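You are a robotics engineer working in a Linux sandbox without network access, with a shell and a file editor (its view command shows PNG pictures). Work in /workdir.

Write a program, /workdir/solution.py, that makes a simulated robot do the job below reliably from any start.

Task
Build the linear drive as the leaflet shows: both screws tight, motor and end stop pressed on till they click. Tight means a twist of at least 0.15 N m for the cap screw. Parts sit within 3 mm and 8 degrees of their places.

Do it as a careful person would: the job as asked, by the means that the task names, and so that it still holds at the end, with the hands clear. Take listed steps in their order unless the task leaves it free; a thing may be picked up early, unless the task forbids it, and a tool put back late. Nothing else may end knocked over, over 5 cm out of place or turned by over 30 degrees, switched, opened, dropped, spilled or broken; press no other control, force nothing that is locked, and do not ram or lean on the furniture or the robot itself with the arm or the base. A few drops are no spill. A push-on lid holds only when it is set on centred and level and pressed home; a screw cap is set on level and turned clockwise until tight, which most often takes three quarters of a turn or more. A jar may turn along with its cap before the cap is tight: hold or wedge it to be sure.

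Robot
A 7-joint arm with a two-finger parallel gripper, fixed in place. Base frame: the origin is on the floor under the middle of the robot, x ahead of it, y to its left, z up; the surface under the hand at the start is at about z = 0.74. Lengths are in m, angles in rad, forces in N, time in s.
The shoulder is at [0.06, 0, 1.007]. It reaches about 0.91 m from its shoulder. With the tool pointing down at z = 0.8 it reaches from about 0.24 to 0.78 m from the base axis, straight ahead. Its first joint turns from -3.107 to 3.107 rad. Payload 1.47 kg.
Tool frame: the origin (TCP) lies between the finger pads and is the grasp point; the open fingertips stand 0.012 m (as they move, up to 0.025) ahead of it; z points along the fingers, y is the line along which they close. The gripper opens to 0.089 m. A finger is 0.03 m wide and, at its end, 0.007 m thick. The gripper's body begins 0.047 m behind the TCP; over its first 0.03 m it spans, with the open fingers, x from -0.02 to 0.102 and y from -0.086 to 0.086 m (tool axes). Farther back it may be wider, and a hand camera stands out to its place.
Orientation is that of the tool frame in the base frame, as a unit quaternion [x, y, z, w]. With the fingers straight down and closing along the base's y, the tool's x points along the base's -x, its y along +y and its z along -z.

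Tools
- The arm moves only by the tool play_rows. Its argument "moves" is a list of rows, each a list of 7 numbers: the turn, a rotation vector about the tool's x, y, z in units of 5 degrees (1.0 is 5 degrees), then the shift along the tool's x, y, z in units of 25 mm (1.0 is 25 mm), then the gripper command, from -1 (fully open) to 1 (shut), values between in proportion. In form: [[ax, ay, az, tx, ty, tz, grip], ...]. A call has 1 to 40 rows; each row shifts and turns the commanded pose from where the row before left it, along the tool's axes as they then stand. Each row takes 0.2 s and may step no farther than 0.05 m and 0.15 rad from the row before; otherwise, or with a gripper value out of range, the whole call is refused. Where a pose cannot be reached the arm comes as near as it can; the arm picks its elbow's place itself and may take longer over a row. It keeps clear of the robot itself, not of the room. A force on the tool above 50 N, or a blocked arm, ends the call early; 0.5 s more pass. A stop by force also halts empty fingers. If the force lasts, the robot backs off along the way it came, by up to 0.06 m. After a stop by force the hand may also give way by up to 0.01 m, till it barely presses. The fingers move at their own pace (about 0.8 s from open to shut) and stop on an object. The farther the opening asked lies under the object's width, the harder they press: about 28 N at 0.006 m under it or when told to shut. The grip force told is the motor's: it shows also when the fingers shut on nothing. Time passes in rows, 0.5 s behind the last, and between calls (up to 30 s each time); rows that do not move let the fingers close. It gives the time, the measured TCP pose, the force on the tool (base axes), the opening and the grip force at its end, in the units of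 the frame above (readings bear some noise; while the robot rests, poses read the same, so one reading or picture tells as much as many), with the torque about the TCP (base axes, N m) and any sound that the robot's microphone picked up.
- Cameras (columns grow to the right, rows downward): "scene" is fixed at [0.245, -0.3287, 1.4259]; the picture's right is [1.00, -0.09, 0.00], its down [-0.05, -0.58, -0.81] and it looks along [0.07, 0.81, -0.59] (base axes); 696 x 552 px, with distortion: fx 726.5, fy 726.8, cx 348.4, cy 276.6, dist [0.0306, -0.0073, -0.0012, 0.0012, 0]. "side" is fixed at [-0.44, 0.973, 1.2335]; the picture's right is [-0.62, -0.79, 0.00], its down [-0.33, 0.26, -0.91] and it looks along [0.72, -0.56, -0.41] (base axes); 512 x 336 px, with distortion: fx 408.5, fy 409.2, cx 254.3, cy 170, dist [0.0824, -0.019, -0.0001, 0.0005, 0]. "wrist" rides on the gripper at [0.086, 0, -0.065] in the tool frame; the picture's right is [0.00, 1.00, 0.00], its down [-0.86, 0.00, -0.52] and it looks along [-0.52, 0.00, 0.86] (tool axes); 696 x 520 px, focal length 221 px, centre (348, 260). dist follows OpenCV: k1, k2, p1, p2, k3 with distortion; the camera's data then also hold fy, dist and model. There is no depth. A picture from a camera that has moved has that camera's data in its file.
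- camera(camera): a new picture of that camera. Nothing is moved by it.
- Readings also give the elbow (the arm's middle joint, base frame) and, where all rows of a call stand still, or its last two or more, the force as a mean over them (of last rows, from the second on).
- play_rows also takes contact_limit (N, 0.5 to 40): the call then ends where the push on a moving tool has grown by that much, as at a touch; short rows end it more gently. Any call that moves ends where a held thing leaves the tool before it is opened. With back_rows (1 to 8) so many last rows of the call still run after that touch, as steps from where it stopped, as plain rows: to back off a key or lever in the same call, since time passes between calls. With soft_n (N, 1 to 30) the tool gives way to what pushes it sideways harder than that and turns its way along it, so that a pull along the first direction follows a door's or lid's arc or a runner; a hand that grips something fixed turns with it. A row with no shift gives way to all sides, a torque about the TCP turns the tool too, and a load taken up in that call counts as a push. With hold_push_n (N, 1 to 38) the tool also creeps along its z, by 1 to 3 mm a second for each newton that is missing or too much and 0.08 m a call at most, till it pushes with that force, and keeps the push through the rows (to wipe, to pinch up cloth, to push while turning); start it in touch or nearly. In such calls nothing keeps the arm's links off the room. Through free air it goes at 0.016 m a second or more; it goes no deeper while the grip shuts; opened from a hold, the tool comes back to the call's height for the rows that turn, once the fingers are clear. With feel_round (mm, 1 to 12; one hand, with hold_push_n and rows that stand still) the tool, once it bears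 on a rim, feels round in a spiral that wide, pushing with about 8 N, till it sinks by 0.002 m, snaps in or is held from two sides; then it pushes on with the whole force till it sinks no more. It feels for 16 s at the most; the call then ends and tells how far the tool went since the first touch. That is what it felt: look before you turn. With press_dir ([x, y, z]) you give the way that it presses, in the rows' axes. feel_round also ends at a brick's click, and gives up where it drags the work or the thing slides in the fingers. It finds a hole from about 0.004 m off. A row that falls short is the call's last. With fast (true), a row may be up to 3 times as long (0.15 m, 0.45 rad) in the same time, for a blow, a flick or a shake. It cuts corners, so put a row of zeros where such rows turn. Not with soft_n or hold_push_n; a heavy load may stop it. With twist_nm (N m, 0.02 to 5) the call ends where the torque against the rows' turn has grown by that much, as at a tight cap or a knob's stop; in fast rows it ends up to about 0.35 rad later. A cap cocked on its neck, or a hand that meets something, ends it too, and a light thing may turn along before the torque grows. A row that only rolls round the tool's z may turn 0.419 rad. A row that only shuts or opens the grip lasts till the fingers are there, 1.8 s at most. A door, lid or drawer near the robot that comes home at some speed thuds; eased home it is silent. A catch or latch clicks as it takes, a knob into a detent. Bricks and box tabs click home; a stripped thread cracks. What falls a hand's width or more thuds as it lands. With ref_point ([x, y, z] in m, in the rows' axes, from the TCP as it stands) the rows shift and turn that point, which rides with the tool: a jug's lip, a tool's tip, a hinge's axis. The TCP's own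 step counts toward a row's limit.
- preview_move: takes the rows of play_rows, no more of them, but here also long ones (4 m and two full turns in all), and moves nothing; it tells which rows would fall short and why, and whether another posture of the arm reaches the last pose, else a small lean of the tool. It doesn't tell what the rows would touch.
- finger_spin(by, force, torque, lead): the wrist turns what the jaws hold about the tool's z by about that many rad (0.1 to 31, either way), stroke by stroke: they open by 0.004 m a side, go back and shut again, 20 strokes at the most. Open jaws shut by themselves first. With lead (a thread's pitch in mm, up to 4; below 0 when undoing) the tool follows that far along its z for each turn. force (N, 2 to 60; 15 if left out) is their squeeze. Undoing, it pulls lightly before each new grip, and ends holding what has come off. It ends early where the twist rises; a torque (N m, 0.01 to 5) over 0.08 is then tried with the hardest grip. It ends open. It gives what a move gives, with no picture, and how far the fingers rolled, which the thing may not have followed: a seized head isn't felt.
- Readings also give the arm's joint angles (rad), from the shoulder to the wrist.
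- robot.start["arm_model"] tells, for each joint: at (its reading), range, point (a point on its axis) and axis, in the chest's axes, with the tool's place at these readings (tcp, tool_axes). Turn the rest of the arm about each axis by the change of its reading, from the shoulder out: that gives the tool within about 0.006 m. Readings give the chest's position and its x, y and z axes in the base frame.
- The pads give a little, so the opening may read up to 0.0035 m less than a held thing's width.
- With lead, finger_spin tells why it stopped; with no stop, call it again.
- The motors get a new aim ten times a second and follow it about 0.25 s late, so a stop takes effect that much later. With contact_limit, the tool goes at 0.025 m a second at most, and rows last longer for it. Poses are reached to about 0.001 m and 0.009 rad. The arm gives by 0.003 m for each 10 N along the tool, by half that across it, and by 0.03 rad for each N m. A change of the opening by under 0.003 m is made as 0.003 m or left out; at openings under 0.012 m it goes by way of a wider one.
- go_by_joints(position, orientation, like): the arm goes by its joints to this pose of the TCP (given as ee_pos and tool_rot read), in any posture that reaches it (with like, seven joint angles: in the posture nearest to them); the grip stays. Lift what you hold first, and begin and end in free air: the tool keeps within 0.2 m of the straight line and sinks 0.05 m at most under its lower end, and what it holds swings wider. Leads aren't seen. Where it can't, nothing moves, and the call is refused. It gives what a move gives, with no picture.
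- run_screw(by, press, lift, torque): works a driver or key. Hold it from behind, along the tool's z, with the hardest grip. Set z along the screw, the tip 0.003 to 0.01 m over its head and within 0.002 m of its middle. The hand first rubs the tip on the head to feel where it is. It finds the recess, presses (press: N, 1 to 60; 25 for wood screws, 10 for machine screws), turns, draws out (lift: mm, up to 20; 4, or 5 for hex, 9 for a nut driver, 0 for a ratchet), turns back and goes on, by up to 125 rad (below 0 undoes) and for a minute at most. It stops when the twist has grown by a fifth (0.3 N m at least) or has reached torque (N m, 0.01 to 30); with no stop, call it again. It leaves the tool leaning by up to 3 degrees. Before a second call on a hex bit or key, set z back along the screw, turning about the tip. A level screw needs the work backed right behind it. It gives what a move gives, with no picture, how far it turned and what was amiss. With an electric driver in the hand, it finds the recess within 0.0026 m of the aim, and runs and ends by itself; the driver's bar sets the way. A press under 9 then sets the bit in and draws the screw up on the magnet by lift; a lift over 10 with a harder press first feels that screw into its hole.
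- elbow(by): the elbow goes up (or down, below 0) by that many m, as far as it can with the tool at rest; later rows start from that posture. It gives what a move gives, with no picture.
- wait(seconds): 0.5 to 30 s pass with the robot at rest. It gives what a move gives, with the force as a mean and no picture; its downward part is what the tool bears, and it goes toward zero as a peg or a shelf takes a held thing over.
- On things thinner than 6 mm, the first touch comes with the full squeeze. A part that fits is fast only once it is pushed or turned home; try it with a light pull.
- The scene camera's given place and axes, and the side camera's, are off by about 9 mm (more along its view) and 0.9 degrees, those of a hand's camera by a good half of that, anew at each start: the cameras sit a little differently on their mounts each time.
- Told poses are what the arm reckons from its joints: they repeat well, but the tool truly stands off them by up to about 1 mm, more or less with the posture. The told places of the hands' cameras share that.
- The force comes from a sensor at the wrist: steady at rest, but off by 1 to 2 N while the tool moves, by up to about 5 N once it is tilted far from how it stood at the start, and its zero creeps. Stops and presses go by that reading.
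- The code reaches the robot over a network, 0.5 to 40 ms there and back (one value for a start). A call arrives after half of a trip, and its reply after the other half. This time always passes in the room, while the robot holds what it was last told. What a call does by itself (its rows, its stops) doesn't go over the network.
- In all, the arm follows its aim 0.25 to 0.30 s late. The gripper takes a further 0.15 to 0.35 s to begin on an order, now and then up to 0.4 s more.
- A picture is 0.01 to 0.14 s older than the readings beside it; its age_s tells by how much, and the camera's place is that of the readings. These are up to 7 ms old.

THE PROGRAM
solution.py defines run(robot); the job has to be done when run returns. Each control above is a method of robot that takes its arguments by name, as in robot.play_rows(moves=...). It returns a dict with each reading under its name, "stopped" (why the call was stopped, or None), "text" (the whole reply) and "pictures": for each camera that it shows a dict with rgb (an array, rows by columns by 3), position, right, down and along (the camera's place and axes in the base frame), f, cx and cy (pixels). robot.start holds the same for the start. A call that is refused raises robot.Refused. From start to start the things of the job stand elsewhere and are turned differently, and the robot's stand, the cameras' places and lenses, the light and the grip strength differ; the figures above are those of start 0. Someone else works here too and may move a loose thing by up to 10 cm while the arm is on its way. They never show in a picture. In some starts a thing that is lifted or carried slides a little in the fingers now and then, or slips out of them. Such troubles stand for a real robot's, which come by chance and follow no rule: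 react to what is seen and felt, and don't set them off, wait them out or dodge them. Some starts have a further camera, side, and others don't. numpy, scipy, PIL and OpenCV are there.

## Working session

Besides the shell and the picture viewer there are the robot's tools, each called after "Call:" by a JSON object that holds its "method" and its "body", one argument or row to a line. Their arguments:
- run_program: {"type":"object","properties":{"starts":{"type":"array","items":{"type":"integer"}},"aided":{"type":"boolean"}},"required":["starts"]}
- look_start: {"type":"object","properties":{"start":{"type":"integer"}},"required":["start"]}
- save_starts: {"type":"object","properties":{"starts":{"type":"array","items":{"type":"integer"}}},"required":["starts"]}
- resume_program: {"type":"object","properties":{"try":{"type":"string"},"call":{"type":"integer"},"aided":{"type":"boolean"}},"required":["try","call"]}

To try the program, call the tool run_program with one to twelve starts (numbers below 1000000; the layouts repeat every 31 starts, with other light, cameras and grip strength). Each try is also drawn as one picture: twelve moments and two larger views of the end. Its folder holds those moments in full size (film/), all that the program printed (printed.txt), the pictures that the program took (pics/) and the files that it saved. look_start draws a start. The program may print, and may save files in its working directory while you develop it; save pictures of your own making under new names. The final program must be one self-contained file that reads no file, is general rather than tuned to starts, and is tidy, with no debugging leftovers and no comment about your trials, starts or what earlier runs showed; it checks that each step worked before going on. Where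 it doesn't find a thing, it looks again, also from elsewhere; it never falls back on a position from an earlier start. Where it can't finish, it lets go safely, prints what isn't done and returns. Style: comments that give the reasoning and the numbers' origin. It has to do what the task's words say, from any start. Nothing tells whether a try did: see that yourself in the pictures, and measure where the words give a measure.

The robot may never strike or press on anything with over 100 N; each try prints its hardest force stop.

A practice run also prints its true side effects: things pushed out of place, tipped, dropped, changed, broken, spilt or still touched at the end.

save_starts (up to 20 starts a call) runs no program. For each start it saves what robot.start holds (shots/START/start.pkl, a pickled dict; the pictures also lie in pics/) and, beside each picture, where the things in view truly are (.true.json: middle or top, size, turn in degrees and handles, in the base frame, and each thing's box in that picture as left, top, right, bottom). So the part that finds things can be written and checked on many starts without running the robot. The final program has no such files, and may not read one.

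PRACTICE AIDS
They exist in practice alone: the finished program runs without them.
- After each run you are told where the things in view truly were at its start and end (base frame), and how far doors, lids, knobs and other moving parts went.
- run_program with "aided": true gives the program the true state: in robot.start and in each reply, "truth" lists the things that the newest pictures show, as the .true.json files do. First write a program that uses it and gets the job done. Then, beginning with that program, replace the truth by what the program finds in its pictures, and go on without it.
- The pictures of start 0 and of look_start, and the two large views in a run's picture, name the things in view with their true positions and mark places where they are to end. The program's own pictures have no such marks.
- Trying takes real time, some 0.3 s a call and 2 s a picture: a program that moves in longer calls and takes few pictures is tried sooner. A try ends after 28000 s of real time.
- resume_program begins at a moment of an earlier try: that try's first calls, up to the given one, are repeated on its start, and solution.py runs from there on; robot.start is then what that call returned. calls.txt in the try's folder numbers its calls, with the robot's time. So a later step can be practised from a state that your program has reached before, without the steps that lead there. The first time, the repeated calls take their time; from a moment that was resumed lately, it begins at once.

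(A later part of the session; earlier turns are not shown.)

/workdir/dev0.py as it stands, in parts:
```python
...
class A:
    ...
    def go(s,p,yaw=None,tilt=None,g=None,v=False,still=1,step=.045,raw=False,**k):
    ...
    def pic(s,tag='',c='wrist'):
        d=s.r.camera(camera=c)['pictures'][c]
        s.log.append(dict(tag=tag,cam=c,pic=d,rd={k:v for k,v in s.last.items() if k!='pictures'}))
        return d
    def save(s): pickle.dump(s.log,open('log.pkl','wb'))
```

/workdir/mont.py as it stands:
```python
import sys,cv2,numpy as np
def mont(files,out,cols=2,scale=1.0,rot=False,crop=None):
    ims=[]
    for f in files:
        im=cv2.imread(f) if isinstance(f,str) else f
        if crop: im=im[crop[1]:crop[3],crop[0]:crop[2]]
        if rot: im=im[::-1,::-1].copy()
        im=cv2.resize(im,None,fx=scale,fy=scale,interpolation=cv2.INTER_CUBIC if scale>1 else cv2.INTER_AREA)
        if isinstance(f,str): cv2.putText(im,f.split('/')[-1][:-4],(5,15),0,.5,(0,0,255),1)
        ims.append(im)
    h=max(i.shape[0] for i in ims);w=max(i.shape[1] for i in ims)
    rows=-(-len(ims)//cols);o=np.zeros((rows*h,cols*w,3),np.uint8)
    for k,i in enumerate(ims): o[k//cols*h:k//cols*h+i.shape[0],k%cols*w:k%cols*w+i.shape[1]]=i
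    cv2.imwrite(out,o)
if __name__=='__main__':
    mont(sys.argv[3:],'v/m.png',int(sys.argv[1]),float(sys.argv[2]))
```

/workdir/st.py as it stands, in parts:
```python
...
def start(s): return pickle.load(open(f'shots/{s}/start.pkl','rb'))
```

View /workdir/v/a.png

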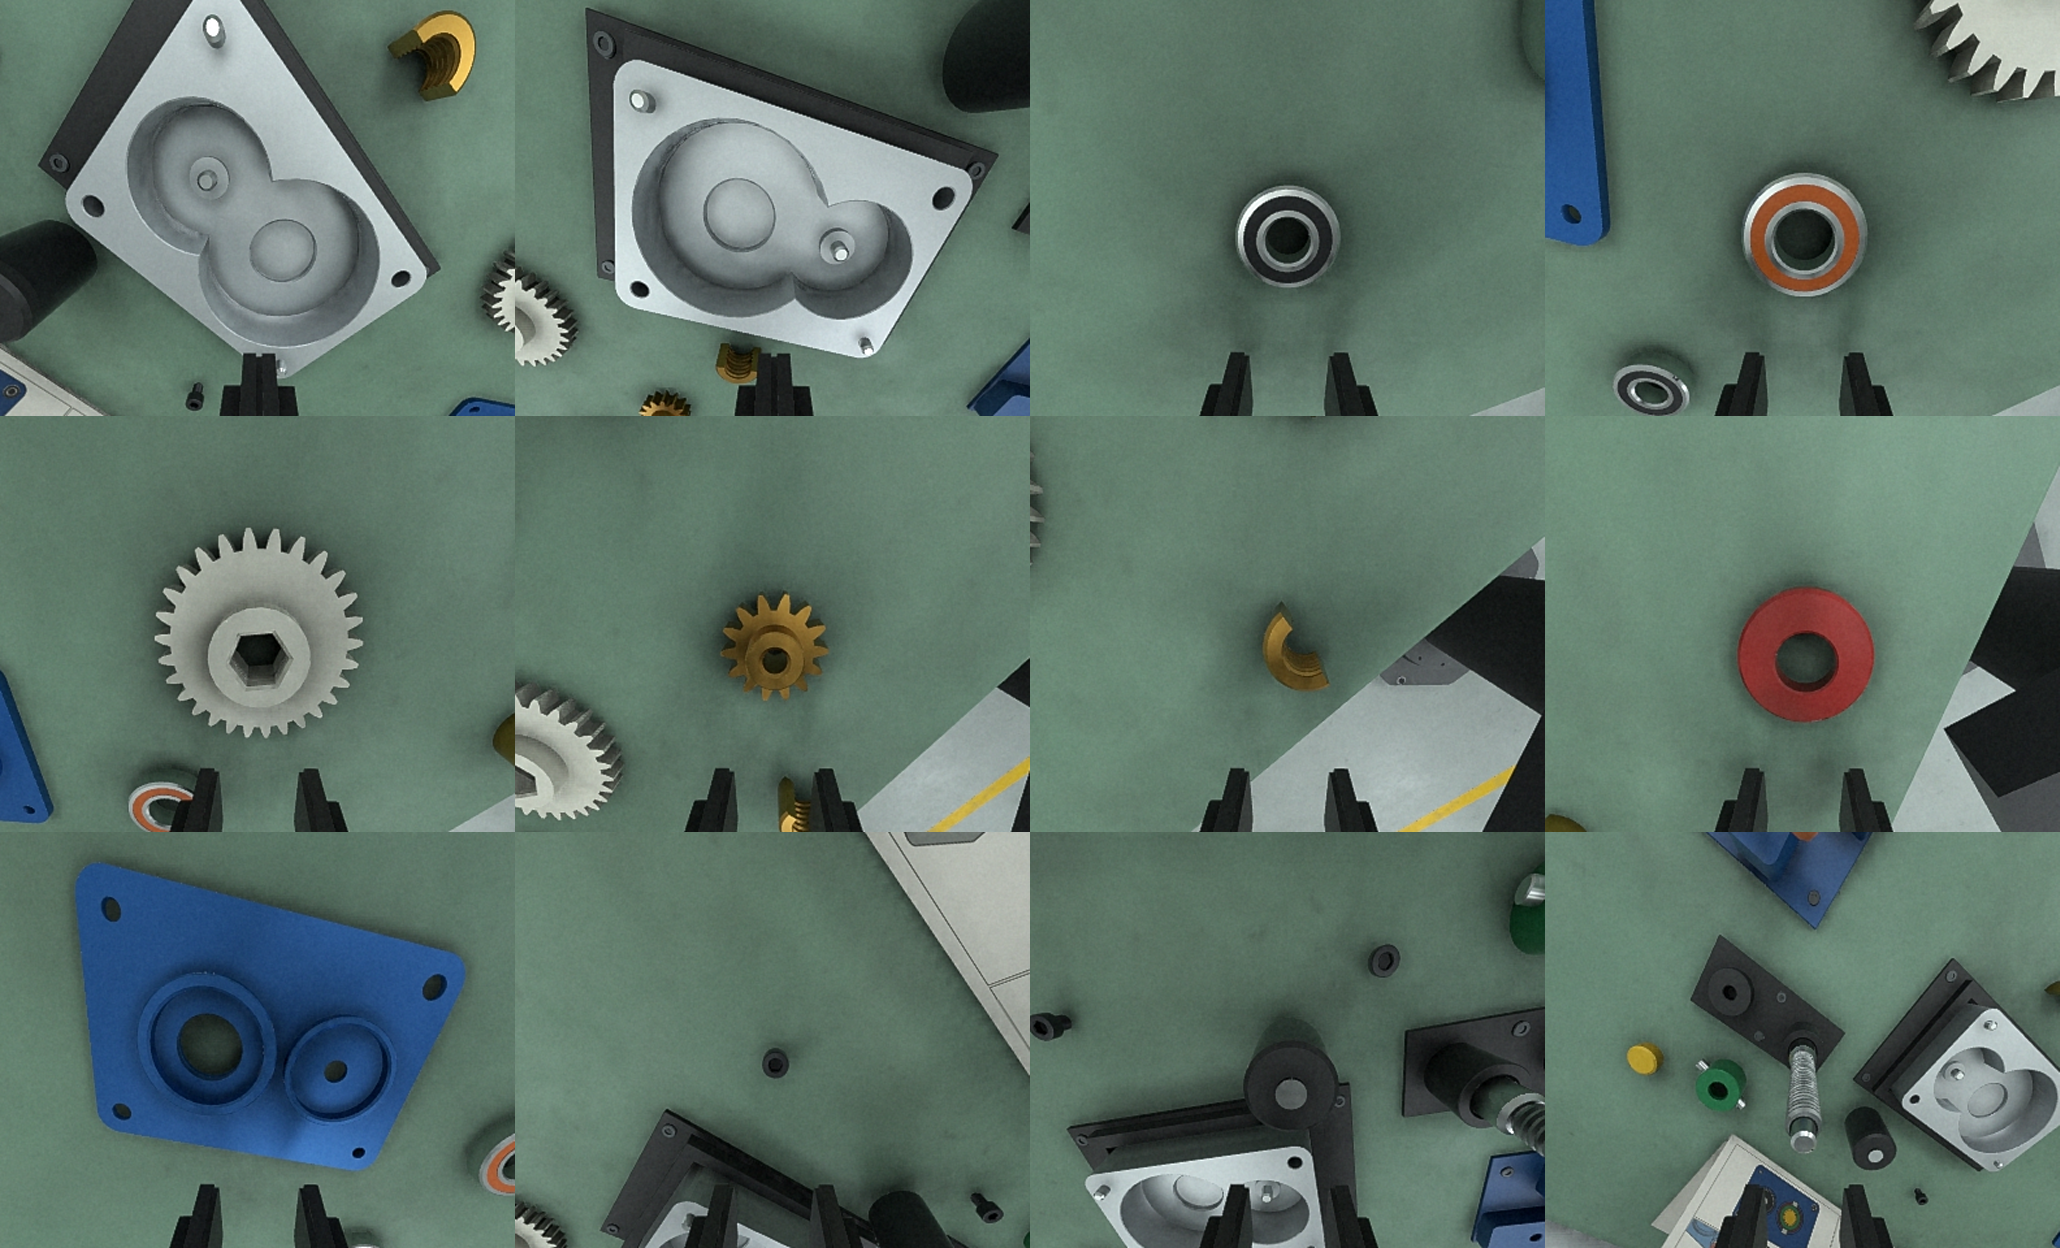

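View /workdir/v/b.png

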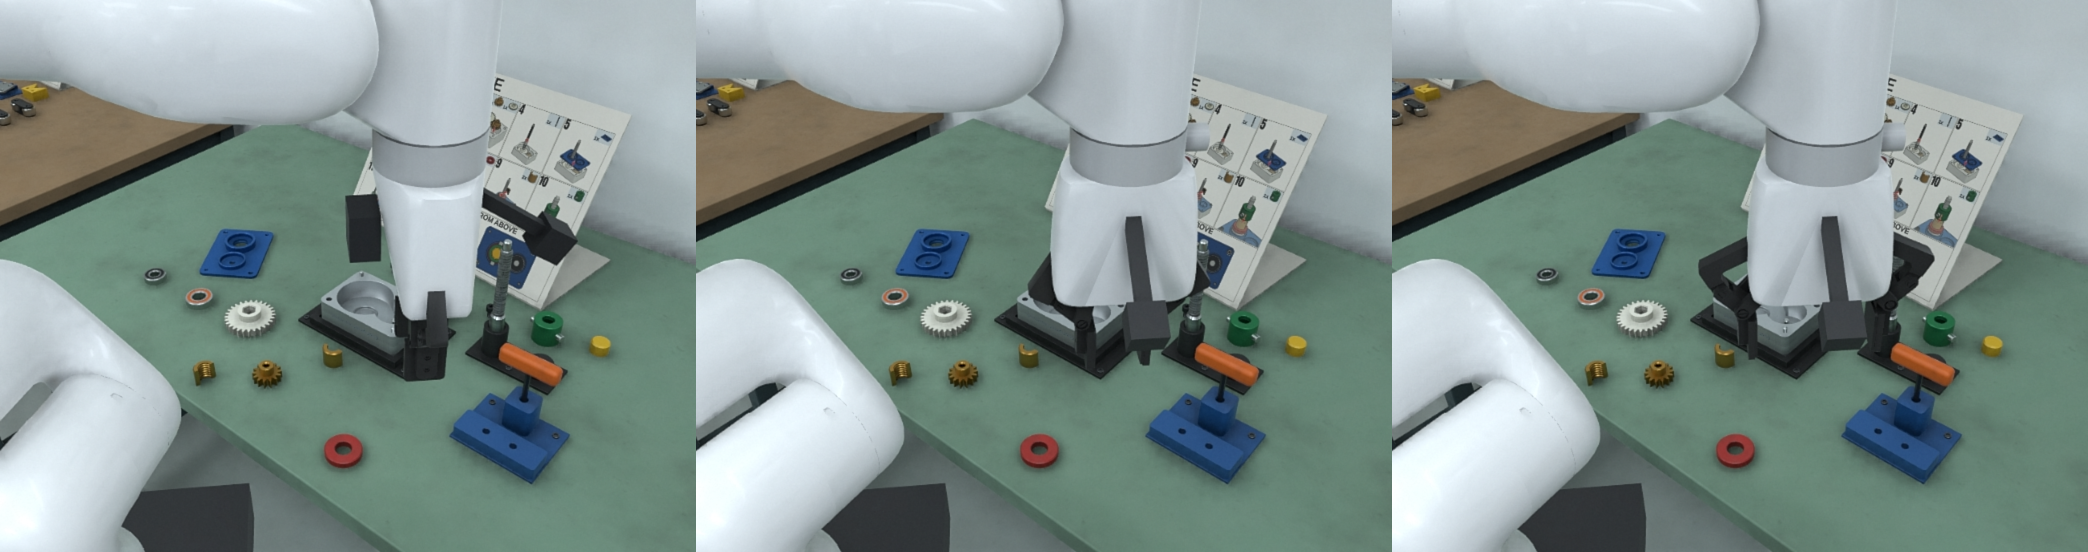

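```bash
cd /workdir; cat > geo.py <<'E'
import pickle,numpy as np,cv2
from scipy.spatial.transform import Rotation as Rot
from scipy.optimize import least_squares
from scipy.ndimage import map_coordinates
np.set_printoptions(precision=3,suppress=True,linewidth=200)
L=pickle.load(open('/workdir/geo.pkl','rb'))
def cam(p,cal=np.zeros(6)):
    R=np.c_[p['right'],p['down'],p['along']];U,_,V=np.linalg.svd(R);R=U@V
    return np.array(p['position'])+R@cal[:3],R@Rot.from_rotvec(cal[3:]).as_matrix()
def proj(p,X,cal=np.zeros(6)):
    o,R=cam(p,cal);c=(X-o)@R
    x=c[...,:2]/c[...,2:]
    if 'dist' in p:
        k1,k2,p1,p2,_=p['dist'];r2=(x**2).sum(-1,keepdims=True);x=x*(1+k1*r2+k2*r2*r2)
    return x*p['f']+[p['cx'],p['cy']]
def rect(p,c,yaw,z,half=(.08,.06),s=6000,cal=np.zeros(6),grid=.01):
    xs=np.arange(-half[0],half[0],1/s);ys=np.arange(half[1],-half[1],-1/s)
    X,Y=np.meshgrid(xs,ys);C,S=np.cos(yaw),np.sin(yaw)
    uv=proj(p,np.stack([c[0]+C*X-S*Y,c[1]+S*X+C*Y,X*0+z],-1),cal).astype(np.float32)
    im=cv2.remap(p['rgb'][...,::-1].copy(),uv[...,0],uv[...,1],cv2.INTER_CUBIC)
    if grid:
        for x in np.arange(-int(half[0]/grid),int(half[0]/grid)+1)*grid:
            for y in np.arange(-int(half[1]/grid),int(half[1]/grid)+1)*grid:
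                cv2.drawMarker(im,(round((x+half[0])*s),round((half[1]-y)*s)),(0,0,255),cv2.MARKER_CROSS,14 if abs(x)+abs(y)<1e-6 else 5)
    return im
E
python3 -c "
from geo import *
from mont import mont
mont([rect(L[i]['pic'],[.3394,.4808],-np.pi/4,.787,s=5000) for i in (0,3)],'v/a.png',2)
for l in L[:7]:
    R=Rot.from_quat(l['rd']['tool_rot']).as_matrix();o,C=cam(l['pic'])
    print((o-l['rd']['ee_pos'])@R*1000,Rot.from_matrix(R.T@C).as_rotvec())
print(R.T@C)
"
```

```text
[ 85.409  -0.178 -64.384] [-0.424 -0.426  1.527]
[ 85.782  -0.728 -64.175] [-0.426 -0.426  1.528]
[ 86.821  -0.849 -64.277] [-0.426 -0.425  1.528]
[ 87.095  -0.174 -64.088] [-0.427 -0.426  1.529]
[ 86.625   0.601 -64.606] [-0.426 -0.425  1.529]
[ 86.125   0.504 -64.369] [-0.427 -0.426  1.528]
[ 85.826   0.32  -64.558] [-0.426 -0.427  1.527]
[[ 0.002 -0.856 -0.518]
 [ 1.     0.002  0.   ]
 [ 0.001 -0.518  0.856]]
```

View /workdir/v/a.png

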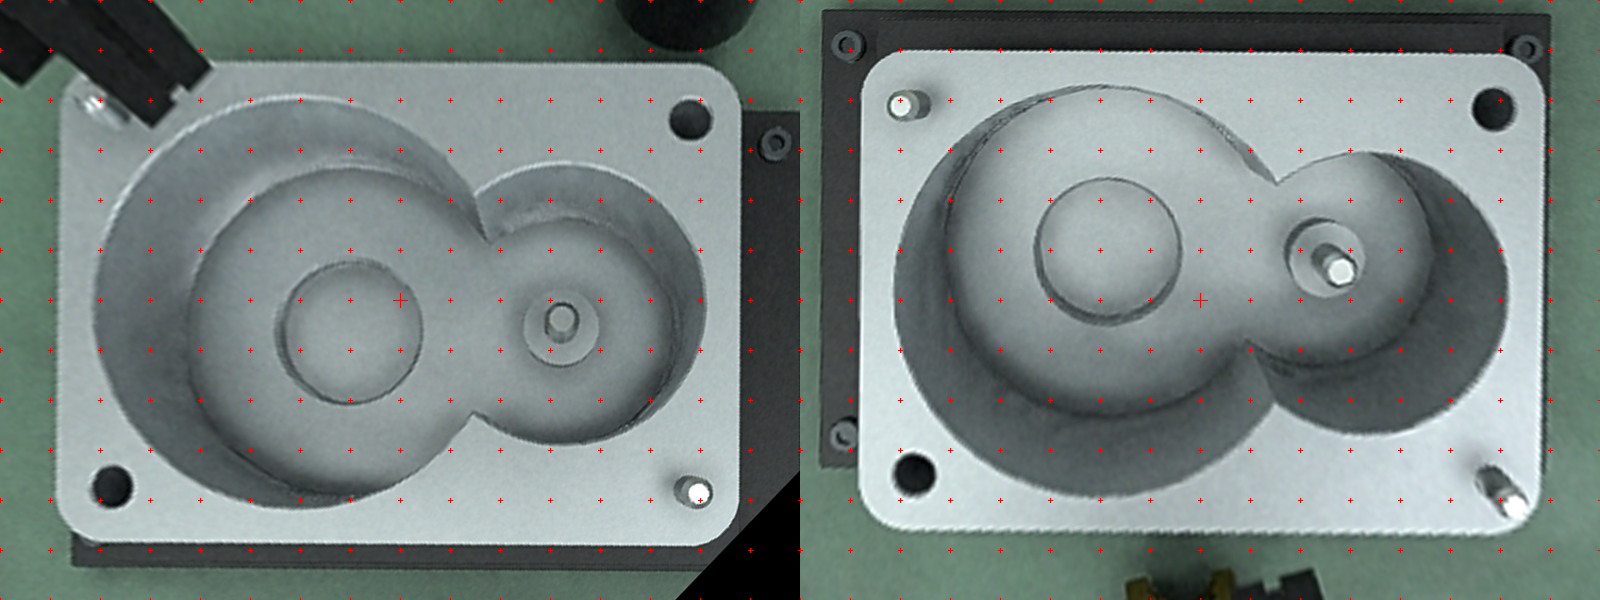

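```bash
cd /workdir; python3 -c "
from geo import *
M=np.array([[0,-.8557,-.5174],[1,0,0],[0,-.5174,.8557]])
for l in L[:39]:
    o,C=cam(l['pic']);R=C@M.T;Rt=Rot.from_quat(l['rd']['tool_rot']).as_matrix()
    print(l['tag'],np.array(l['rd']['ee_pos']),(o-R@[.0862,0,-.0644]-l['rd']['ee_pos'])*1000,Rot.from_matrix(R@Rt.T).as_rotvec()*1000,np.array(l['rd']['joint angles']),l['pic']['age_s'])
"
```

```text
housing [0.338 0.526 0.845] [ 0.185  0.716 -0.116] [-1.124 -1.798  1.108] [ 1.103  0.546 -0.023  1.651  0.017  0.946  2.627] 0.033
housing [0.303 0.508 0.845] [ 0.097  0.802 -0.229] [ 0.288 -0.293  0.683] [ 1.007  0.449  0.134  1.813 -0.079  0.883  1.833] 0.05
housing [0.295 0.471 0.845] [ 0.48   0.895 -0.2  ] [-0.726 -1.153  0.406] [ 0.85   0.346  0.276  1.981 -0.124  0.829  0.948] 0.04
housing [0.316 0.443 0.845] [ 0.323  0.84  -0.3  ] [-0.509 -0.626 -0.191] [ 0.695  0.312  0.372  2.04  -0.157  0.817  0.11 ] 0.024
housing [0.351 0.438 0.845] [0.434 0.624 0.135] [ 0.941 -0.295 -0.559] [ 0.555  0.37   0.463  1.976 -0.216  0.845 -0.712] 0.041
housing [0.38  0.464 0.844] [ 0.293  0.49  -0.014] [ 0.361 -0.349  0.351] [ 0.463  0.524  0.581  1.796 -0.351  0.929 -1.553] 0.024
housing [0.378 0.503 0.845] [0.153 0.541 0.194] [-0.643 -0.812  1.614] [ 0.438  0.675  0.719  1.632 -0.504  1.03  -2.335] 0.041
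black [-0.054  0.627  0.781] [0.403 0.797 0.241] [-0.536 -1.835 -1.258] [ 1.508  0.813  0.326  1.443 -0.291  0.935  1.747] 0.051
black [0.005 0.581 0.781] [ 0.152  0.805 -0.017] [ 0.508 -1.539  0.854] [ 1.187  0.703  0.565  1.726 -0.483  0.853  0.307] 0.038
black [0.055 0.638 0.781] [0.231 0.727 0.15 ] [ 0.547 -1.402 -0.209] [ 1.044  0.963  0.777  1.41  -0.717  1.063 -1.21 ] 0.049
orange [0.021 0.566 0.782] [0.304 0.83  0.1  ] [-0.368 -0.883  1.128] [ 1.3    0.604  0.38   1.819 -0.302  0.777  1.794] 0.03
orange [0.075 0.513 0.782] [ 0.09   0.904 -0.057] [-0.499  0.539 -0.233] [ 0.972  0.504  0.595  2.049 -0.429  0.712  0.298] 0.044
orange [0.132 0.563 0.782] [ 0.13   0.453 -0.314] [-0.555  0.348  1.117] [ 0.77   0.752  0.789  1.787 -0.67   0.895 -1.175] 0.055
gear [0.102 0.518 0.792] [0.427 0.987 0.06 ] [-0.825 -0.394  0.192] [ 1.033  0.466  0.48   2.026 -0.319  0.723  1.831] 0.035
gear [0.145 0.458 0.793] [0.789 0.739 0.03 ] [ 1.938 -1.119  2.293] [ 0.688  0.358  0.698  2.243 -0.38   0.654  0.278] 0.046
gear [0.209 0.499 0.793] [ 0.26   0.791 -0.137] [-1.253 -0.394  0.203] [ 0.524  0.586  0.813  2.002 -0.593  0.803 -1.199] 0.033
pinion [0.129 0.402 0.794] [ 0.469  0.925 -0.269] [-0.676 -0.69   1.97 ] [-0.564 -0.305  1.997  2.45   0.49   0.62   1.274] 0.049
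pinion [0.166 0.337 0.794] [ 0.144  0.694 -0.541] [-0.996  1.288  0.479] [ 0.387 -0.051  0.892  2.662  0.082  0.518 -0.061] 0.043
pinion [0.234 0.369 0.794] [ 0.289  0.718 -0.165] [1.862 0.045 0.08 ] [ 0.534  0.145  0.585  2.468 -0.147  0.56  -1.527] 0.03
nut [0.042 0.398 0.796] [ 0.514  0.699 -0.387] [-0.156 -1.853 -0.466] [ 0.483  0.201  1.103  2.494 -0.328  0.581  1.88 ] 0.049
nut [0.092 0.342 0.796] [ 0.47   0.87  -0.012] [-0.122 -1.658  0.433] [ 0.684 -0.103  0.819  2.698  0.143  0.518 -0.101] 0.036
nut [0.151 0.388 0.796] [0.088 0.639 0.102] [0.411 0.443 0.429] [ 0.817  0.099  0.513  2.505 -0.089  0.553 -1.569] 0.033
ring [0.231 0.283 0.78 ] [ 0.281  0.452 -0.518] [-0.638 -1.262  0.275] [-0.197 -0.161  1.29   2.738  0.344  0.471  1.419] 0.055
ring [0.239 0.209 0.781] [ 0.124  0.599 -0.144] [ 0.423 -1.118  1.06 ] [ 0.365 -0.269  0.586  2.925  0.326  0.463 -0.22 ] 0.042
ring [0.314 0.211 0.78 ] [0.548 1.044 0.008] [ 0.611 -1.158  0.47 ] [ 0.552 -0.052  0.148  2.745  0.017  0.45  -1.682] 0.052
cover [0.075 0.698 0.802] [ 0.394  0.555 -0.3  ] [-0.69  -1.654  0.394] [ 1.314  1.082  0.487  0.937 -0.452  1.213  1.758] 0.024
cover [0.124 0.642 0.801] [ 0.323  0.588 -0.052] [-1.047 -0.03   0.252] [ 0.96   0.941  0.764  1.367 -0.677  1.1    0.356] 0.044
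cover [0.161 0.651 0.801] [0.14  0.681 0.391] [-0.58  -0.656  1.792] [ 0.899  1.028  0.846  1.265 -0.766  1.171 -0.38 ] 0.028
screw [0.375 0.568 0.836] [ 0.183  1.068 -0.087] [-0.622 -1.396 -0.252] [ 0.565  0.906  0.773  1.316 -0.637  1.169  0.003] 0.049
screw [0.413 0.578 0.836] [ 0.166  0.773 -0.021] [-0.181 -0.147  0.366] [ 0.578  1.044  0.84   1.094 -0.737  1.285 -0.946] 0.023
motor [0.41  0.473 0.856] [0.233 0.578 0.12 ] [0.064 0.287 0.822] [ 0.354  0.634  0.719  1.66  -0.471  1.03   0.614] 0.046
motor [0.436 0.456 0.856] [ 0.442  1.053 -0.185] [-0.988 -1.228  0.562] [ 0.215  0.695  0.848  1.644 -0.579  1.07  -0.07 ] 0.029
key [0.511 0.318 0.972] [ 0.102  0.617 -0.263] [-0.037 -1.196 -0.014] [ 0.297  0.286  0.363  1.686 -0.108  1.189  2.627] 0.046
key [0.457 0.252 0.971] [ 0.224  0.843 -0.093] [-0.278 -1.489  0.274] [ 0.089 -0.002  0.476  2.03   0.     1.112  0.002] 0.037
key [0.539 0.272 0.972] [ 0.304  0.74  -0.001] [-0.205 -0.695  0.131] [-0.103  0.347  0.726  1.677 -0.243  1.213 -2.377] 0.05
spindle [0.5   0.439 0.954] [ 0.31   0.442 -0.148] [-0.308 -1.201 -1.425] [ 0.744  0.545  0.054  1.333 -0.024  1.269  2.548] 0.026
spindle [0.466 0.417 0.955] [ 0.403  0.878 -0.435] [-0.529 -0.406 -0.464] [ 0.571  0.4    0.283  1.569 -0.119  1.19   1.126] 0.045
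spindle [0.485 0.381 0.955] [ 0.542  0.784 -0.059] [-0.129 -0.422 -0.216] [ 0.295  0.394  0.525  1.618 -0.208  1.189 -0.386] 0.031
spindle [0.525 0.413 0.955] [ 0.162  0.582 -0.228] [-0.989  0.248 -0.3  ] [ 0.197  0.674  0.792  1.318 -0.475  1.34  -2.265] 0.053
```

```bash
cd /workdir; cat >> geo.py <<'E'
def circle(c,r,z,n=48,a0=0,a1=2*np.pi):
    a=a0+(a1-a0)*(np.arange(n)+.5)/n
    return np.c_[c[0]+r*np.cos(a),c[1]+r*np.sin(a),np.full(n,z),np.cos(a),np.sin(a),np.zeros(n)]
def line(p,q,z,n=16):
    p,q=np.array(p,float),np.array(q,float);f=(np.arange(n)[:,None]+.5)/n;d=(q-p)/np.linalg.norm(q-p)
    return np.c_[p+(q-p)*f,np.full(n,z),np.tile([d[1],-d[0],0],(n,1))]
def place(M,x,y,z,yaw):
    R=Rot.from_rotvec([0,0,yaw]).as_matrix();return np.c_[M[:,:3]@R.T+[x,y,z],M[:,3:]@R.T]
def measure(p,M,cal,reach):
    if 'img' not in p: p['img']=cv2.GaussianBlur(p['rgb'].astype(np.float32),(0,0),.6)
    uv=proj(p,M[:,:3],cal);t=proj(p,M[:,:3]+1e-4*np.cross([0,0,1],M[:,3:]),cal)-uv;t/=np.linalg.norm(t,axis=1)[:,None];n=np.c_[-t[:,1],t[:,0]]
    s=np.arange(-reach-1,reach+1.01,.25);pr=0
    for k in (-1,0,1):
        q=(uv[:,None]+s[None,:,None]*n[:,None]+k*t[:,None]).astype(np.float32)
        pr=pr+cv2.remap(p['img'],q[...,0],q[...,1],cv2.INTER_CUBIC)/3
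    g=np.linalg.norm(pr[:,4:]-pr[:,:-4],axis=2);s=s[2:-2]
    i=np.argmax((g*np.exp(-.5*(s/reach)**2))[:,1:-1],1)+1;r=np.arange(len(i))
    a,b,c=g[r,i-1],g[r,i],g[r,i+1];d=s[i]+.25*np.clip(.5*(a-c)/np.minimum(a-2*b+c,-1e-6),-2,2)
    ok=(uv[:,0]>5)&(uv[:,0]<690)&(uv[:,1]>5)&(uv[:,1]<460)&(b>6)
    return uv+d[:,None]*n,n,ok*np.minimum(b/25,1)
def fit(f,x0,pics,reaches=(6,4,2.5,2,1.5,1.5),prior=None):
    x=np.array(x0,float)
    for re in reaches:
        M,cal=f(x);obs=[measure(p,M,cal,re) for p in pics]
        def res(x):
            M,cal=f(x);r=[((proj(p,M[:,:3],cal)-q)*n).sum(1)*w for p,(q,n,w) in zip(pics,obs)]
            return np.concatenate(r+[(x-x0)/(prior if prior is not None else 1e3)])
        s=least_squares(res,x,loss='cauchy',f_scale=re/5,diff_step=None);x=s.x
    sd=np.sqrt(np.diag(np.linalg.inv(s.jac.T@s.jac)))*.3
    return x,sd,np.median(np.abs(s.fun[np.abs(s.fun)>0]))
E
cat > g1.py <<'E'
from geo import *
pics=[l['pic'] for l in L[:7]]
def model(g):
    w,h,x1,r1,x2,r2,hx,hy,hr=g*1e-3
    return np.vstack([line((-.058,-h),(.058,-h),0,30),line((w,-.038),(w,.038),0,20),line((.058,h),(-.058,h),0,30),line((-w,.038),(-w,-.038),0,20),
      circle((x1,0),r1,0,60,.65,2*np.pi-.65),circle((x2,0),r2,0,40,-2.1,2.1),circle((hx,hy),hr,0,12),circle((-hx,-hy),hr,0,12)])
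def f(x): return place(model(x[10:]),x[0]*1e-3,x[1]*1e-3,x[2]*1e-3,x[3]*1e-3),x[4:10]*1e-3
x0=np.r_[339.4,480.8,787,-785.4,np.zeros(6),68,48,-20,41,33,28,58,37,4.2]
pr=np.r_[np.full(10,30),.001,.001,np.full(7,10)]
x,sd,m=fit(f,x0,pics,prior=pr);print(x,sd,m,sep='\n')
pr[10:12]=10
x,sd,m=fit(f,x,pics,prior=pr);print(x,sd,m,sep='\n')
np.save('cal0.npy',x[4:10]*1e-3)
for p in pics:
    y,sd,m=fit(lambda y:f(np.r_[y,x[4:]]),x[:4],[p],(2,1.5,1.5));print(y-x[:4],m)
E
python3 g1.py
```

```text
[  339.335   481.17    794.199 -1139.351    13.441     5.724    -4.214    -3.546  -181.56    295.44     68.       48.      -20.053    41.225    33.033    28.192    57.644    36.87      4.169]
[ 0.031  0.02   4.069 32.913  1.266  2.254  3.413  0.593 17.035 28.151  0.     0.     0.028  0.016  0.044  0.029  0.043  0.039  0.026]
0.18224567617948012
[  339.397   481.086   793.988 -1139.002    14.801     8.481   -16.436    -4.197  -181.576   295.045    74.788    52.824   -22.064    45.359    36.311    31.035    63.42     40.562     4.579]
[0.024 0.034 3.973 6.286 0.518 2.35  5.583 0.605 3.299 5.386 2.248 1.585 0.666 1.362 1.084 0.934 1.902 1.217 0.139]
0.17911617501411076
[-0.006  0.069 -0.145  0.422] 0.1555219261890305
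[-0.018 -0.009 -0.081 -1.018] 0.20649222036203713
[ 0.005 -0.009  0.054 -0.072] 0.11313860702338122
[ 0.029 -0.015 -0.051 -0.044] 0.11121343141575923
[0.038 0.068 0.088 0.072] 0.10871066269088066
[ 0.011 -0.127  0.056  0.263] 0.1501427951752976
[-0.066  0.051  0.295  0.788] 0.1795204461952375
```

```bash
cd /workdir; cat > solution.py <<'E'
import sys; sys.path.insert(0,'/workdir')
from dev0 import *
def run(robot):
    a=A(robot)
    T={t['name']:t for t in robot.start['truth']}
    sp=T['short threaded spindle'];ya=np.radians(sp['yaw'])
    ex=np.array([np.cos(ya),np.sin(ya),0]);ey=np.array([-np.sin(ya),np.cos(ya),0]);ez=np.array([0,0,1.])
    H=np.array(sp['centre'])-.16*ex-.06*ey;H[2]=0
    P=lambda x,y,z:H+x*ex+y*ey+z*ez
    a.g=1
    a.go(P(0,0,1.0),ya+np.pi,0)
    for x,y,z,yaw,t in [(0,0,.95,180,0),(.03,0,.845,180,0),(-.01,0,.85,180,-.5),(0.0,-.04,.85,130,0),(0,-.03,.86,90,.45),(0,-.04,.845,90,0),(-.06,-.04,.86,90,0),(.05,-.06,.86,90,0),(-.04,0,.86,0,0),(-.03,0,.86,0,.35),(-.03,0,.87,0,-.4),(-.03,0.03,.86,-50,0)]:
        a.go(P(x,y,z),ya+np.radians(yaw),t,still=2);a.pic('housing')
    a.go(P(0,-.02,.88),ya+np.pi/2,0)
    for g in (-1,-.5,0,.3,.6,.8,1):
        a.go(a.p,g=g,still=3);a.pic('grip');print(g,a.last['gripper_width'],a.last['finger_force'])
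    a.go(P(.028,-.04,.83),ya+np.pi/2,0,still=2);print(a.last['ft_force'])
    a.go(P(.028,-.04,.80),contact_limit=4,step=.002);print(a.last['text'])
    a.go(P(.028,-.04,.88));a.save()
E
```

```text
(no output)
```

Call:
{"method": "run_program", "body": {
  "starts": [0,3,6],
  "aided": true
}}

```text
start 0: the program ran to its end; ended at 49 s after 43 calls; force stops 0; side effects: none; picture: runs/006_start0/film.png
truly, at the start (base frame, m): small black ball bearing middle [0.001, 0.637, 0.745], turned -68.0 degrees; white gear wheel middle [0.156, 0.513, 0.751], turned -1.0 degrees; brass pinion middle [0.182, 0.39, 0.752], turned -76.0 degrees; short threaded spindle middle [0.495, 0.41, 0.835], turned -45.0 degrees; blue housing cover middle [0.13, 0.697, 0.748], turned -103.0 degrees; large orange ball bearing middle [0.077, 0.569, 0.746], turned -134.0 degrees; red buffer ring middle [0.274, 0.251, 0.745], turned 35.0 degrees; bronze half nut middle [0.097, 0.397, 0.753], turned 125.0 degrees; bronze half nut middle [0.269, 0.409, 0.753], turned -129.0 degrees; green nut carriage middle [0.576, 0.434, 0.757], turned -151.0 degrees; cap screw middle [0.384, 0.613, 0.75], turned 138.0 degrees; cap screw middle [0.509, 0.488, 0.75], turned -147.0 degrees; yellow end stop middle [0.641, 0.4, 0.749], turned -142.0 degrees; black motor middle [0.448, 0.499, 0.778], turned 179.0 degrees; gear housing middle [0.339, 0.481, 0.77], turned -45.0 degrees; tee handled hex key middle [0.495, 0.276, 0.798], turned -45.0 degrees
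truly, at the end (base frame, m): small black ball bearing middle [0.001, 0.637, 0.745], turned -68.0 degrees; white gear wheel middle [0.156, 0.513, 0.751], turned -1.0 degrees; brass pinion middle [0.182, 0.39, 0.752], turned -76.0 degrees; short threaded spindle middle [0.495, 0.41, 0.835], turned -45.0 degrees; blue housing cover middle [0.13, 0.697, 0.748], turned -103.0 degrees; large orange ball bearing middle [0.077, 0.569, 0.746], turned -134.0 degrees; red buffer ring middle [0.274, 0.251, 0.745], turned 35.0 degrees; bronze half nut middle [0.097, 0.397, 0.753], turned 125.0 degrees; bronze half nut middle [0.269, 0.409, 0.753], turned -129.0 degrees; green nut carriage middle [0.576, 0.434, 0.757], turned -151.0 degrees; cap screw middle [0.384, 0.613, 0.75], turned 138.0 degrees; cap screw middle [0.509, 0.488, 0.75], turned -147.0 degrees; yellow end stop middle [0.641, 0.4, 0.749], turned -142.0 degrees; black motor middle [0.448, 0.499, 0.778], turned 179.0 degrees; gear housing middle [0.339, 0.481, 0.77], turned -45.0 degrees; tee handled hex key middle [0.495, 0.276, 0.798], turned -45.0 degrees
-1 0.0883 0.1
-0.5 0.0663 0.0
0 0.0443 0.0
0.3 0.0316 0.0
0.6 0.0177 0.0
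0.8 0.0087 0.0
1 0.0 22.1
[-0.1, 0.2, -0.4]
go 15 [ 0.65  0.17 11.3 ] [-0.0015  0.0037  0.0014] stopped in row 12: the force on the tool changed by as much as was asked; the commanded pose now lies on the row's line, as far along as the tool got [1.269, 0.365, -0.269, 2.068, 0.14, 0.724, 0.127] [-0.5, -0.4, 0.7]
time_s: 48.0
ee_pos: [0.3316, 0.4328, 0.8113]
tool_rot: [0.924, 0.382, 0.002, 0.0]
ft_force: [-0.5, -0.4, 0.7]
ft_torque: [0.0, -0.06, 0.01]
gripper_width: 0.0
finger_force: 22.3
joint angles: [1.269, 0.365, -0.269, 2.068, 0.14, 0.724, 0.127]
elbow: [0.1179, 0.141, 1.263]
joints allow a turn about the tool's z of: [3.491, -4.014]
chest position: [0.0001, -0.0001, 1.0069]
chest axes: [[1.0, 0.0, 0.0], [0.0, 1.0, 0.0], [0.0, 0.0, 1.0]]
stopped in row 12: the force on the tool changed by as much as was asked; the commanded pose now lies on the row's line, as far along as the tool got

start 3: the program ran to its end; ended at 48 s after 43 calls; force stops 0; side effects: none; picture: runs/006_start3/film.png
truly, at the start (base frame, m): small black ball bearing middle [0.425, 0.203, 0.745], turned -124.0 degrees; white gear wheel middle [0.121, 0.593, 0.751], turned 140.0 degrees; brass pinion middle [0.239, 0.476, 0.752], turned 145.0 degrees; short threaded spindle middle [0.566, 0.339, 0.835], turned -45.0 degrees; blue housing cover middle [0.331, 0.612, 0.748], turned 142.0 degrees; large orange ball bearing middle [0.171, 0.434, 0.746], turned 8.0 degrees; red buffer ring middle [0.126, 0.377, 0.745], turned 35.0 degrees; bronze half nut middle [0.318, 0.287, 0.753], turned -129.0 degrees; bronze half nut middle [0.289, 0.387, 0.753], turned 108.0 degrees; green nut carriage middle [0.242, 0.335, 0.757], turned -127.0 degrees; cap screw middle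 [0.329, 0.164, 0.75], turned 169.0 degrees; cap screw middle [0.452, 0.051, 0.75], turned -74.0 degrees; yellow end stop middle [0.416, 0.291, 0.749], turned 150.0 degrees; black motor middle [0.449, 0.131, 0.778], turned -40.0 degrees; tee handled hex key middle [0.566, 0.205, 0.798], turned -45.0 degrees; gear housing middle [0.41, 0.41, 0.77], turned -45.0 degrees
truly, at the end (base frame, m): small black ball bearing middle [0.425, 0.203, 0.745], turned -124.0 degrees; white gear wheel middle [0.121, 0.593, 0.751], turned 140.0 degrees; brass pinion middle [0.239, 0.476, 0.752], turned 145.0 degrees; short threaded spindle middle [0.566, 0.339, 0.835], turned -45.0 degrees; blue housing cover middle [0.331, 0.612, 0.748], turned 142.0 degrees; large orange ball bearing middle [0.171, 0.434, 0.746], turned 8.0 degrees; red buffer ring middle [0.126, 0.377, 0.745], turned 35.0 degrees; bronze half nut middle [0.318, 0.287, 0.753], turned -129.0 degrees; bronze half nut middle [0.289, 0.387, 0.753], turned 108.0 degrees; green nut carriage middle [0.242, 0.335, 0.757], turned -127.0 degrees; cap screw middle [0.329, 0.164, 0.75], turned 169.0 degrees; cap screw middle [0.452, 0.051, 0.75], turned -74.0 degrees; yellow end stop middle [0.416, 0.291, 0.749], turned 150.0 degrees; black motor middle [0.449, 0.131, 0.778], turned -40.0 degrees; gear housing middle [0.41, 0.41, 0.77], turned -45.0 degrees; tee handled hex key middle [0.566, 0.205, 0.798], turned -45.0 degrees
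go 4 [ 12.33 -11.88  -1.4 ] [-0.0003  0.2203  0.002 ] None [3.061, -1.155, -1.637, 1.785, -1.354, 1.641, -0.688] [-0.2, 0.3, 0.2]
go 3 [-4.22  3.18 -0.8 ] [ 0.0043 -0.2348  0.0009] None [3.056, -1.171, -1.602, 1.782, -1.26, 1.548, 2.459] [0.2, 0.3, 0.3]
go 8 [-1.24 -2.64  2.2 ] [-0.0028 -0.0324 -0.0873] None [3.065, -0.962, -1.817, 1.733, -0.977, 1.244, 3.058] [-0.1, 0.0, 0.0]
-1 0.0887 0.1
-0.5 0.0668 0.1
0 0.0449 0.0
0.3 0.0308 0.0
0.6 0.018 0.1
0.8 0.01 0.1
1 0.0 23.2
[0.0, 0.1, 0.2]
go 15 [-0.15  0.07 11.6 ] [0.0063 0.0004 0.004 ] stopped in row 11: the force on the tool changed by as much as was asked; the commanded pose now lies on the row's line, as far along as the tool got [2.751, -1.244, -1.62, 2.018, -1.288, 1.384, 0.81] [-0.3, -0.1, 0.5]
time_s: 47.3
ee_pos: [0.4018, 0.3617, 0.8116]
tool_rot: [0.925, 0.381, -0.001, -0.003]
ft_force: [-0.3, -0.1, 0.5]
ft_torque: [0.0, 0.0, 0.0]
gripper_width: 0.0
finger_force: 22.5
joint angles: [2.751, -1.244, -1.62, 2.018, -1.288, 1.384, 0.81]
elbow: [0.3371, -0.0579, 1.099]
joints allow a turn about the tool's z of: [2.618, -3.84]
chest position: [-0.0001, -0.0001, 1.0069]
chest axes: [[1.0, 0.0, 0.0], [0.0, 1.0, 0.0], [0.0, 0.0, 1.0]]
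stopped in row 11: the force on the tool changed by as much as was asked; the commanded pose now lies on the row's line, as far along as the tool got

start 6: the program ran to its end; ended at 55 s after 43 calls; force stops 0; side effects: none; picture: runs/006_start6/film.png
truly, at the start (base frame, m): small black ball bearing middle [0.66, 0.055, 0.745], turned 94.0 degrees; white gear wheel middle [0.368, 0.334, 0.751], turned -16.0 degrees; brass pinion middle [0.371, 0.124, 0.752], turned -115.0 degrees; short threaded spindle middle [0.59, -0.16, 0.835], turned -90.0 degrees; blue housing cover middle [0.636, 0.248, 0.748], turned 174.0 degrees; large orange ball bearing middle [0.29, 0.152, 0.746], turned -169.0 degrees; red buffer ring middle [0.653, -0.028, 0.745], turned 14.0 degrees; bronze half nut middle [0.489, 0.172, 0.753], turned 177.0 degrees; bronze half nut middle [0.389, -0.087, 0.753], turned -14.0 degrees; green nut carriage middle [0.33, -0.201, 0.757], turned 126.0 degrees; cap screw middle [0.68, -0.33, 0.75], turned -89.0 degrees; cap screw middle [0.537, -0.157, 0.75], turned 8.0 degrees; yellow end stop middle [0.666, -0.154, 0.749], turned -32.0 degrees; black motor middle [0.664, 0.122, 0.778], turned -178.0 degrees; tee handled hex key middle [0.495, -0.255, 0.798], turned -90.0 degrees; gear housing middle [0.53, 0.0, 0.77], turned -90.0 degrees
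truly, at the end (base frame, m): small black ball bearing middle [0.66, 0.055, 0.745], turned 94.0 degrees; white gear wheel middle [0.368, 0.334, 0.751], turned -16.0 degrees; brass pinion middle [0.371, 0.124, 0.752], turned -115.0 degrees; short threaded spindle middle [0.59, -0.16, 0.835], turned -90.0 degrees; blue housing cover middle [0.636, 0.248, 0.748], turned 174.0 degrees; large orange ball bearing middle [0.29, 0.152, 0.746], turned -169.0 degrees; red buffer ring middle [0.653, -0.028, 0.745], turned 14.0 degrees; bronze half nut middle [0.489, 0.172, 0.753], turned 177.0 degrees; bronze half nut middle [0.389, -0.087, 0.753], turned -14.0 degrees; green nut carriage middle [0.33, -0.201, 0.757], turned 126.0 degrees; cap screw middle [0.68, -0.33, 0.75], turned -89.0 degrees; cap screw middle [0.537, -0.157, 0.75], turned 8.0 degrees; yellow end stop middle [0.666, -0.154, 0.749], turned -32.0 degrees; black motor middle [0.664, 0.122, 0.778], turned -178.0 degrees; gear housing middle [0.53, 0.0, 0.77], turned -90.0 degrees; tee handled hex key middle [0.495, -0.255, 0.798], turned -90.0 degrees
-1 0.0888 0.0
-0.5 0.0667 0.0
0 0.0449 0.0
0.3 0.0307 0.0
0.6 0.018 0.0
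0.8 0.0079 0.0
1 0.0 20.4
go 2 [-0.  -0.3  2. ] [0.004 0.002 0.   ] None [-0.084, 0.086, 0.016, 2.37, 0.003, 0.684, -0.07] [0.0, 0.0, 0.2]
[0.0, 0.0, 0.2]
go 15 [ 0.3 -0.4 10.9] [0.004 0.002 0.   ] stopped in row 12: the force on the tool changed by as much as was asked; the commanded pose now lies on the row's line, as far along as the tool got [-0.084, 0.136, 0.016, 2.381, 0.002, 0.623, -0.07] [-0.1, -0.3, 1.0]
time_s: 54.1
ee_pos: [0.4903, -0.0284, 0.8109]
tool_rot: [1.0, 0.0, 0.001, -0.002]
ft_force: [-0.1, -0.3, 1.0]
ft_torque: [0.03, -0.01, 0.0]
gripper_width: 0.0
finger_force: 20.1
joint angles: [-0.084, 0.136, 0.016, 2.381, 0.002, 0.623, -0.07]
elbow: [0.1509, -0.0069, 1.29]
joints allow a turn about the tool's z of: [3.142, -2.967]
chest position: [-0.0, -0.0, 1.007]
chest axes: [[1.0, 0.0, 0.0], [0.0, 1.0, 0.0], [0.0, 0.0, 1.0]]
stopped in row 12: the force on the tool changed by as much as was asked; the commanded pose now lies on the row's line, as far along as the tool got
```

```bash
cd /workdir; cat > g2.py <<'E'
from geo import *
def model(g):
    w,h,x1,r1,x2,r2,hx,hy,hr=g*1e-3
    return np.vstack([line((-.058,-h),(.058,-h),0,30),line((w,-.038),(w,.038),0,20),line((.058,h),(-.058,h),0,30),line((-w,.038),(-w,-.038),0,20),
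      circle((x1,0),r1,0,60,.65,2*np.pi-.65),circle((x2,0),r2,0,40,-2.1,2.1),circle((hx,hy),hr,0,12),circle((-hx,-hy),hr,0,12)])
def f(x): return place(model(x[10:]),x[0]*1e-3,x[1]*1e-3,x[2]*1e-3,x[3]*1e-3),x[4:10]*1e-3
M=np.array([[0,-.8557,-.5174],[1,0,0],[0,-.5174,.8557]])
for s,h in ((0,(339.4,480.8,-785.4)),(3,(410.1,410.1,-785.4)),(6,(530,0,-1570.8))):
    LL=pickle.load(open(f'runs/006_start{s}/log.pkl','rb'));pics=[l['pic'] for l in LL if l['tag']=='housing']
    print('cam-ee',np.mean([(cam(l['pic'])[0]-cam(l['pic'])[1]@M.T@[.0862,0,-.0644]-l['rd']['ee_pos'])*1000 for l in LL],0))
    x0=np.r_[h[0],h[1],787,h[2],np.zeros(6),68,48,-20,41.2,33,28.2,57.7,36.9,4.2]
    pr=np.r_[np.full(10,30),.001,.001,np.full(7,10)]
    x,sd,m=fit(f,x0,pics,(14,10,6,4,2.5,2,1.5,1.5),prior=pr);print(x,sd,m,sep='\n')
    np.save(f'cal{s}.npy',x[4:10]*1e-3)
    print(np.array([fit(lambda y:f(np.r_[y,x[4:]]),x[:4],[p],(2,1.5,1.5))[0]-x[:4] for p in pics]).T)
E
python3 g2.py
```

```text
cam-ee [ 0.348  0.828 -0.063]
[ 339.705  481.323  786.463 -786.021   -0.701   -0.659    1.294   -7.798    1.684   -6.894   68.      48.     -20.085   41.184   32.922   28.111   57.319   36.896    4.165]
[0.011 0.012 0.049 0.354 0.04  0.063 0.043 0.305 0.247 0.246 0.    0.    0.025 0.016 0.038 0.021 0.038 0.034 0.023]
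0.20101400229349992
[[-0.102  0.05  -0.02   0.003  0.06  -0.04  -0.084 -0.144  0.021  0.079  0.118  0.097]
 [-0.053  0.072 -0.012  0.046 -0.008  0.068  0.189 -0.037 -0.239  0.084 -0.145  0.3  ]
 [-0.104  0.227  0.102  0.008  0.216  0.143  0.223 -0.243 -0.287 -0.122 -0.036 -0.271]
 [ 0.334 -0.125 -0.076  0.51   1.587  0.724 -0.33   0.312 -1.008 -0.005 -1.672  0.721]]
cam-ee [-0.523 -0.567 -0.055]
[ 409.659  409.325  787.55  -787.312   -4.596    1.035   -0.213   -5.339    4.295    5.415   68.      48.     -20.174   41.11    32.715   28.028   57.374   36.922    4.053]
[0.014 0.015 0.056 0.402 0.043 0.072 0.049 0.361 0.268 0.272 0.    0.    0.028 0.017 0.041 0.022 0.036 0.032 0.021]
0.23039772728478086
[[-0.386 -0.253  0.096  0.124  0.052  0.193 -0.137 -0.054 -0.302 -0.111  0.343 -0.128]
 [ 0.111  0.113 -0.178 -0.036  0.001  0.014  0.101 -0.067  0.173  0.081 -0.225  0.313]
 [ 0.169  0.058 -0.091  0.433  0.206  0.065  0.018 -0.102 -0.164  0.128  0.048 -0.201]
 [ 0.508  0.229 -1.102  0.956 -0.779  1.106 -0.509  0.384 -0.251  0.037 -0.646  1.257]]
cam-ee [-0.771 -0.466 -0.036]
[  528.789    -0.486   786.773 -1571.188     4.487     5.249   -12.21      5.072    -9.315    -8.511    68.       48.      -24.945    43.529    32.986    27.983    59.93     40.011     7.497]
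[0.01  0.014 0.051 0.411 0.06  0.079 0.039 0.359 0.337 0.332 0.    0.    0.061 0.045 0.038 0.022 0.067 0.055 0.036]
0.21594176472119253
[[-0.282  0.042  0.035 -0.04  -0.124  0.089  0.151 -0.069  0.113 -0.012 -0.012 -0.056]
 [ 0.259 -0.245 -0.028  0.062  0.11  -0.025  0.229 -0.103  0.081 -0.091  0.047  0.011]
 [ 0.396 -0.189 -0.007  0.1    0.266  0.142  0.41  -0.162 -0.13   0.26  -0.191  0.02 ]
 [ 1.043 -0.343  0.417  0.764 -0.451  0.328  0.001  0.875 -0.653  0.208 -0.644  0.029]]
```

```bash
cd /workdir; cat > g3.py <<'E'
from geo import *
from mont import mont
cal=np.load('cal0.npy')
def pics(tag): return [l['pic'] for l in L if l['tag']==tag]
def rings(tag,c,rz,P=None,re=(3,2,1.5,1.5)):
    P=P or pics(tag)
    def f(x): return np.vstack([circle(x[:2]*1e-3,r*1e-3,z*1e-3,40) for r,z in x[2:].reshape(-1,2)]),cal
    x0=np.r_[c,np.ravel(rz)];x,sd,m=fit(f,x0,P,re,prior=np.full(len(x0),3.));print(tag,x[:2],x[2:].reshape(-1,2).round(2).tolist(),round(m,2));return x
if __name__=='__main__':
    ims=[rect(pics('black')[1],(.0013,.6375),0,.751,(.04,.04),5000,cal),rect(pics('orange')[1],(.0773,.5695),0,.752,(.04,.04),5000,cal),
    rect(pics('gear')[1],(.1563,.5135),0,.763,(.04,.04),5000,cal),rect(pics('gear')[1],(.1563,.5135),0,.752,(.04,.04),5000,cal),
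    rect(pics('pinion')[1],(.1823,.3905),np.radians(-76),.764,(.025,.025),8000,cal),rect(pics('pinion')[1],(.1823,.3905),np.radians(-76),.752,(.025,.025),8000,cal),
    rect(pics('nut')[1],(.0973,.3975),np.radians(125),.766,(.025,.025),8000,cal),rect(pics('ring')[1],(.2743,.2515),0,.75,(.025,.025),8000,cal)]
    mont(ims,'v/a.png',4)
    mont([rect(pics('cover')[1],(.1303,.6975),np.radians(-103),z,(.075,.055),5000,cal) for z in (.746,.756)],'v/b.png',2)
E
python3 g3.py
```

```text
(no output)
```

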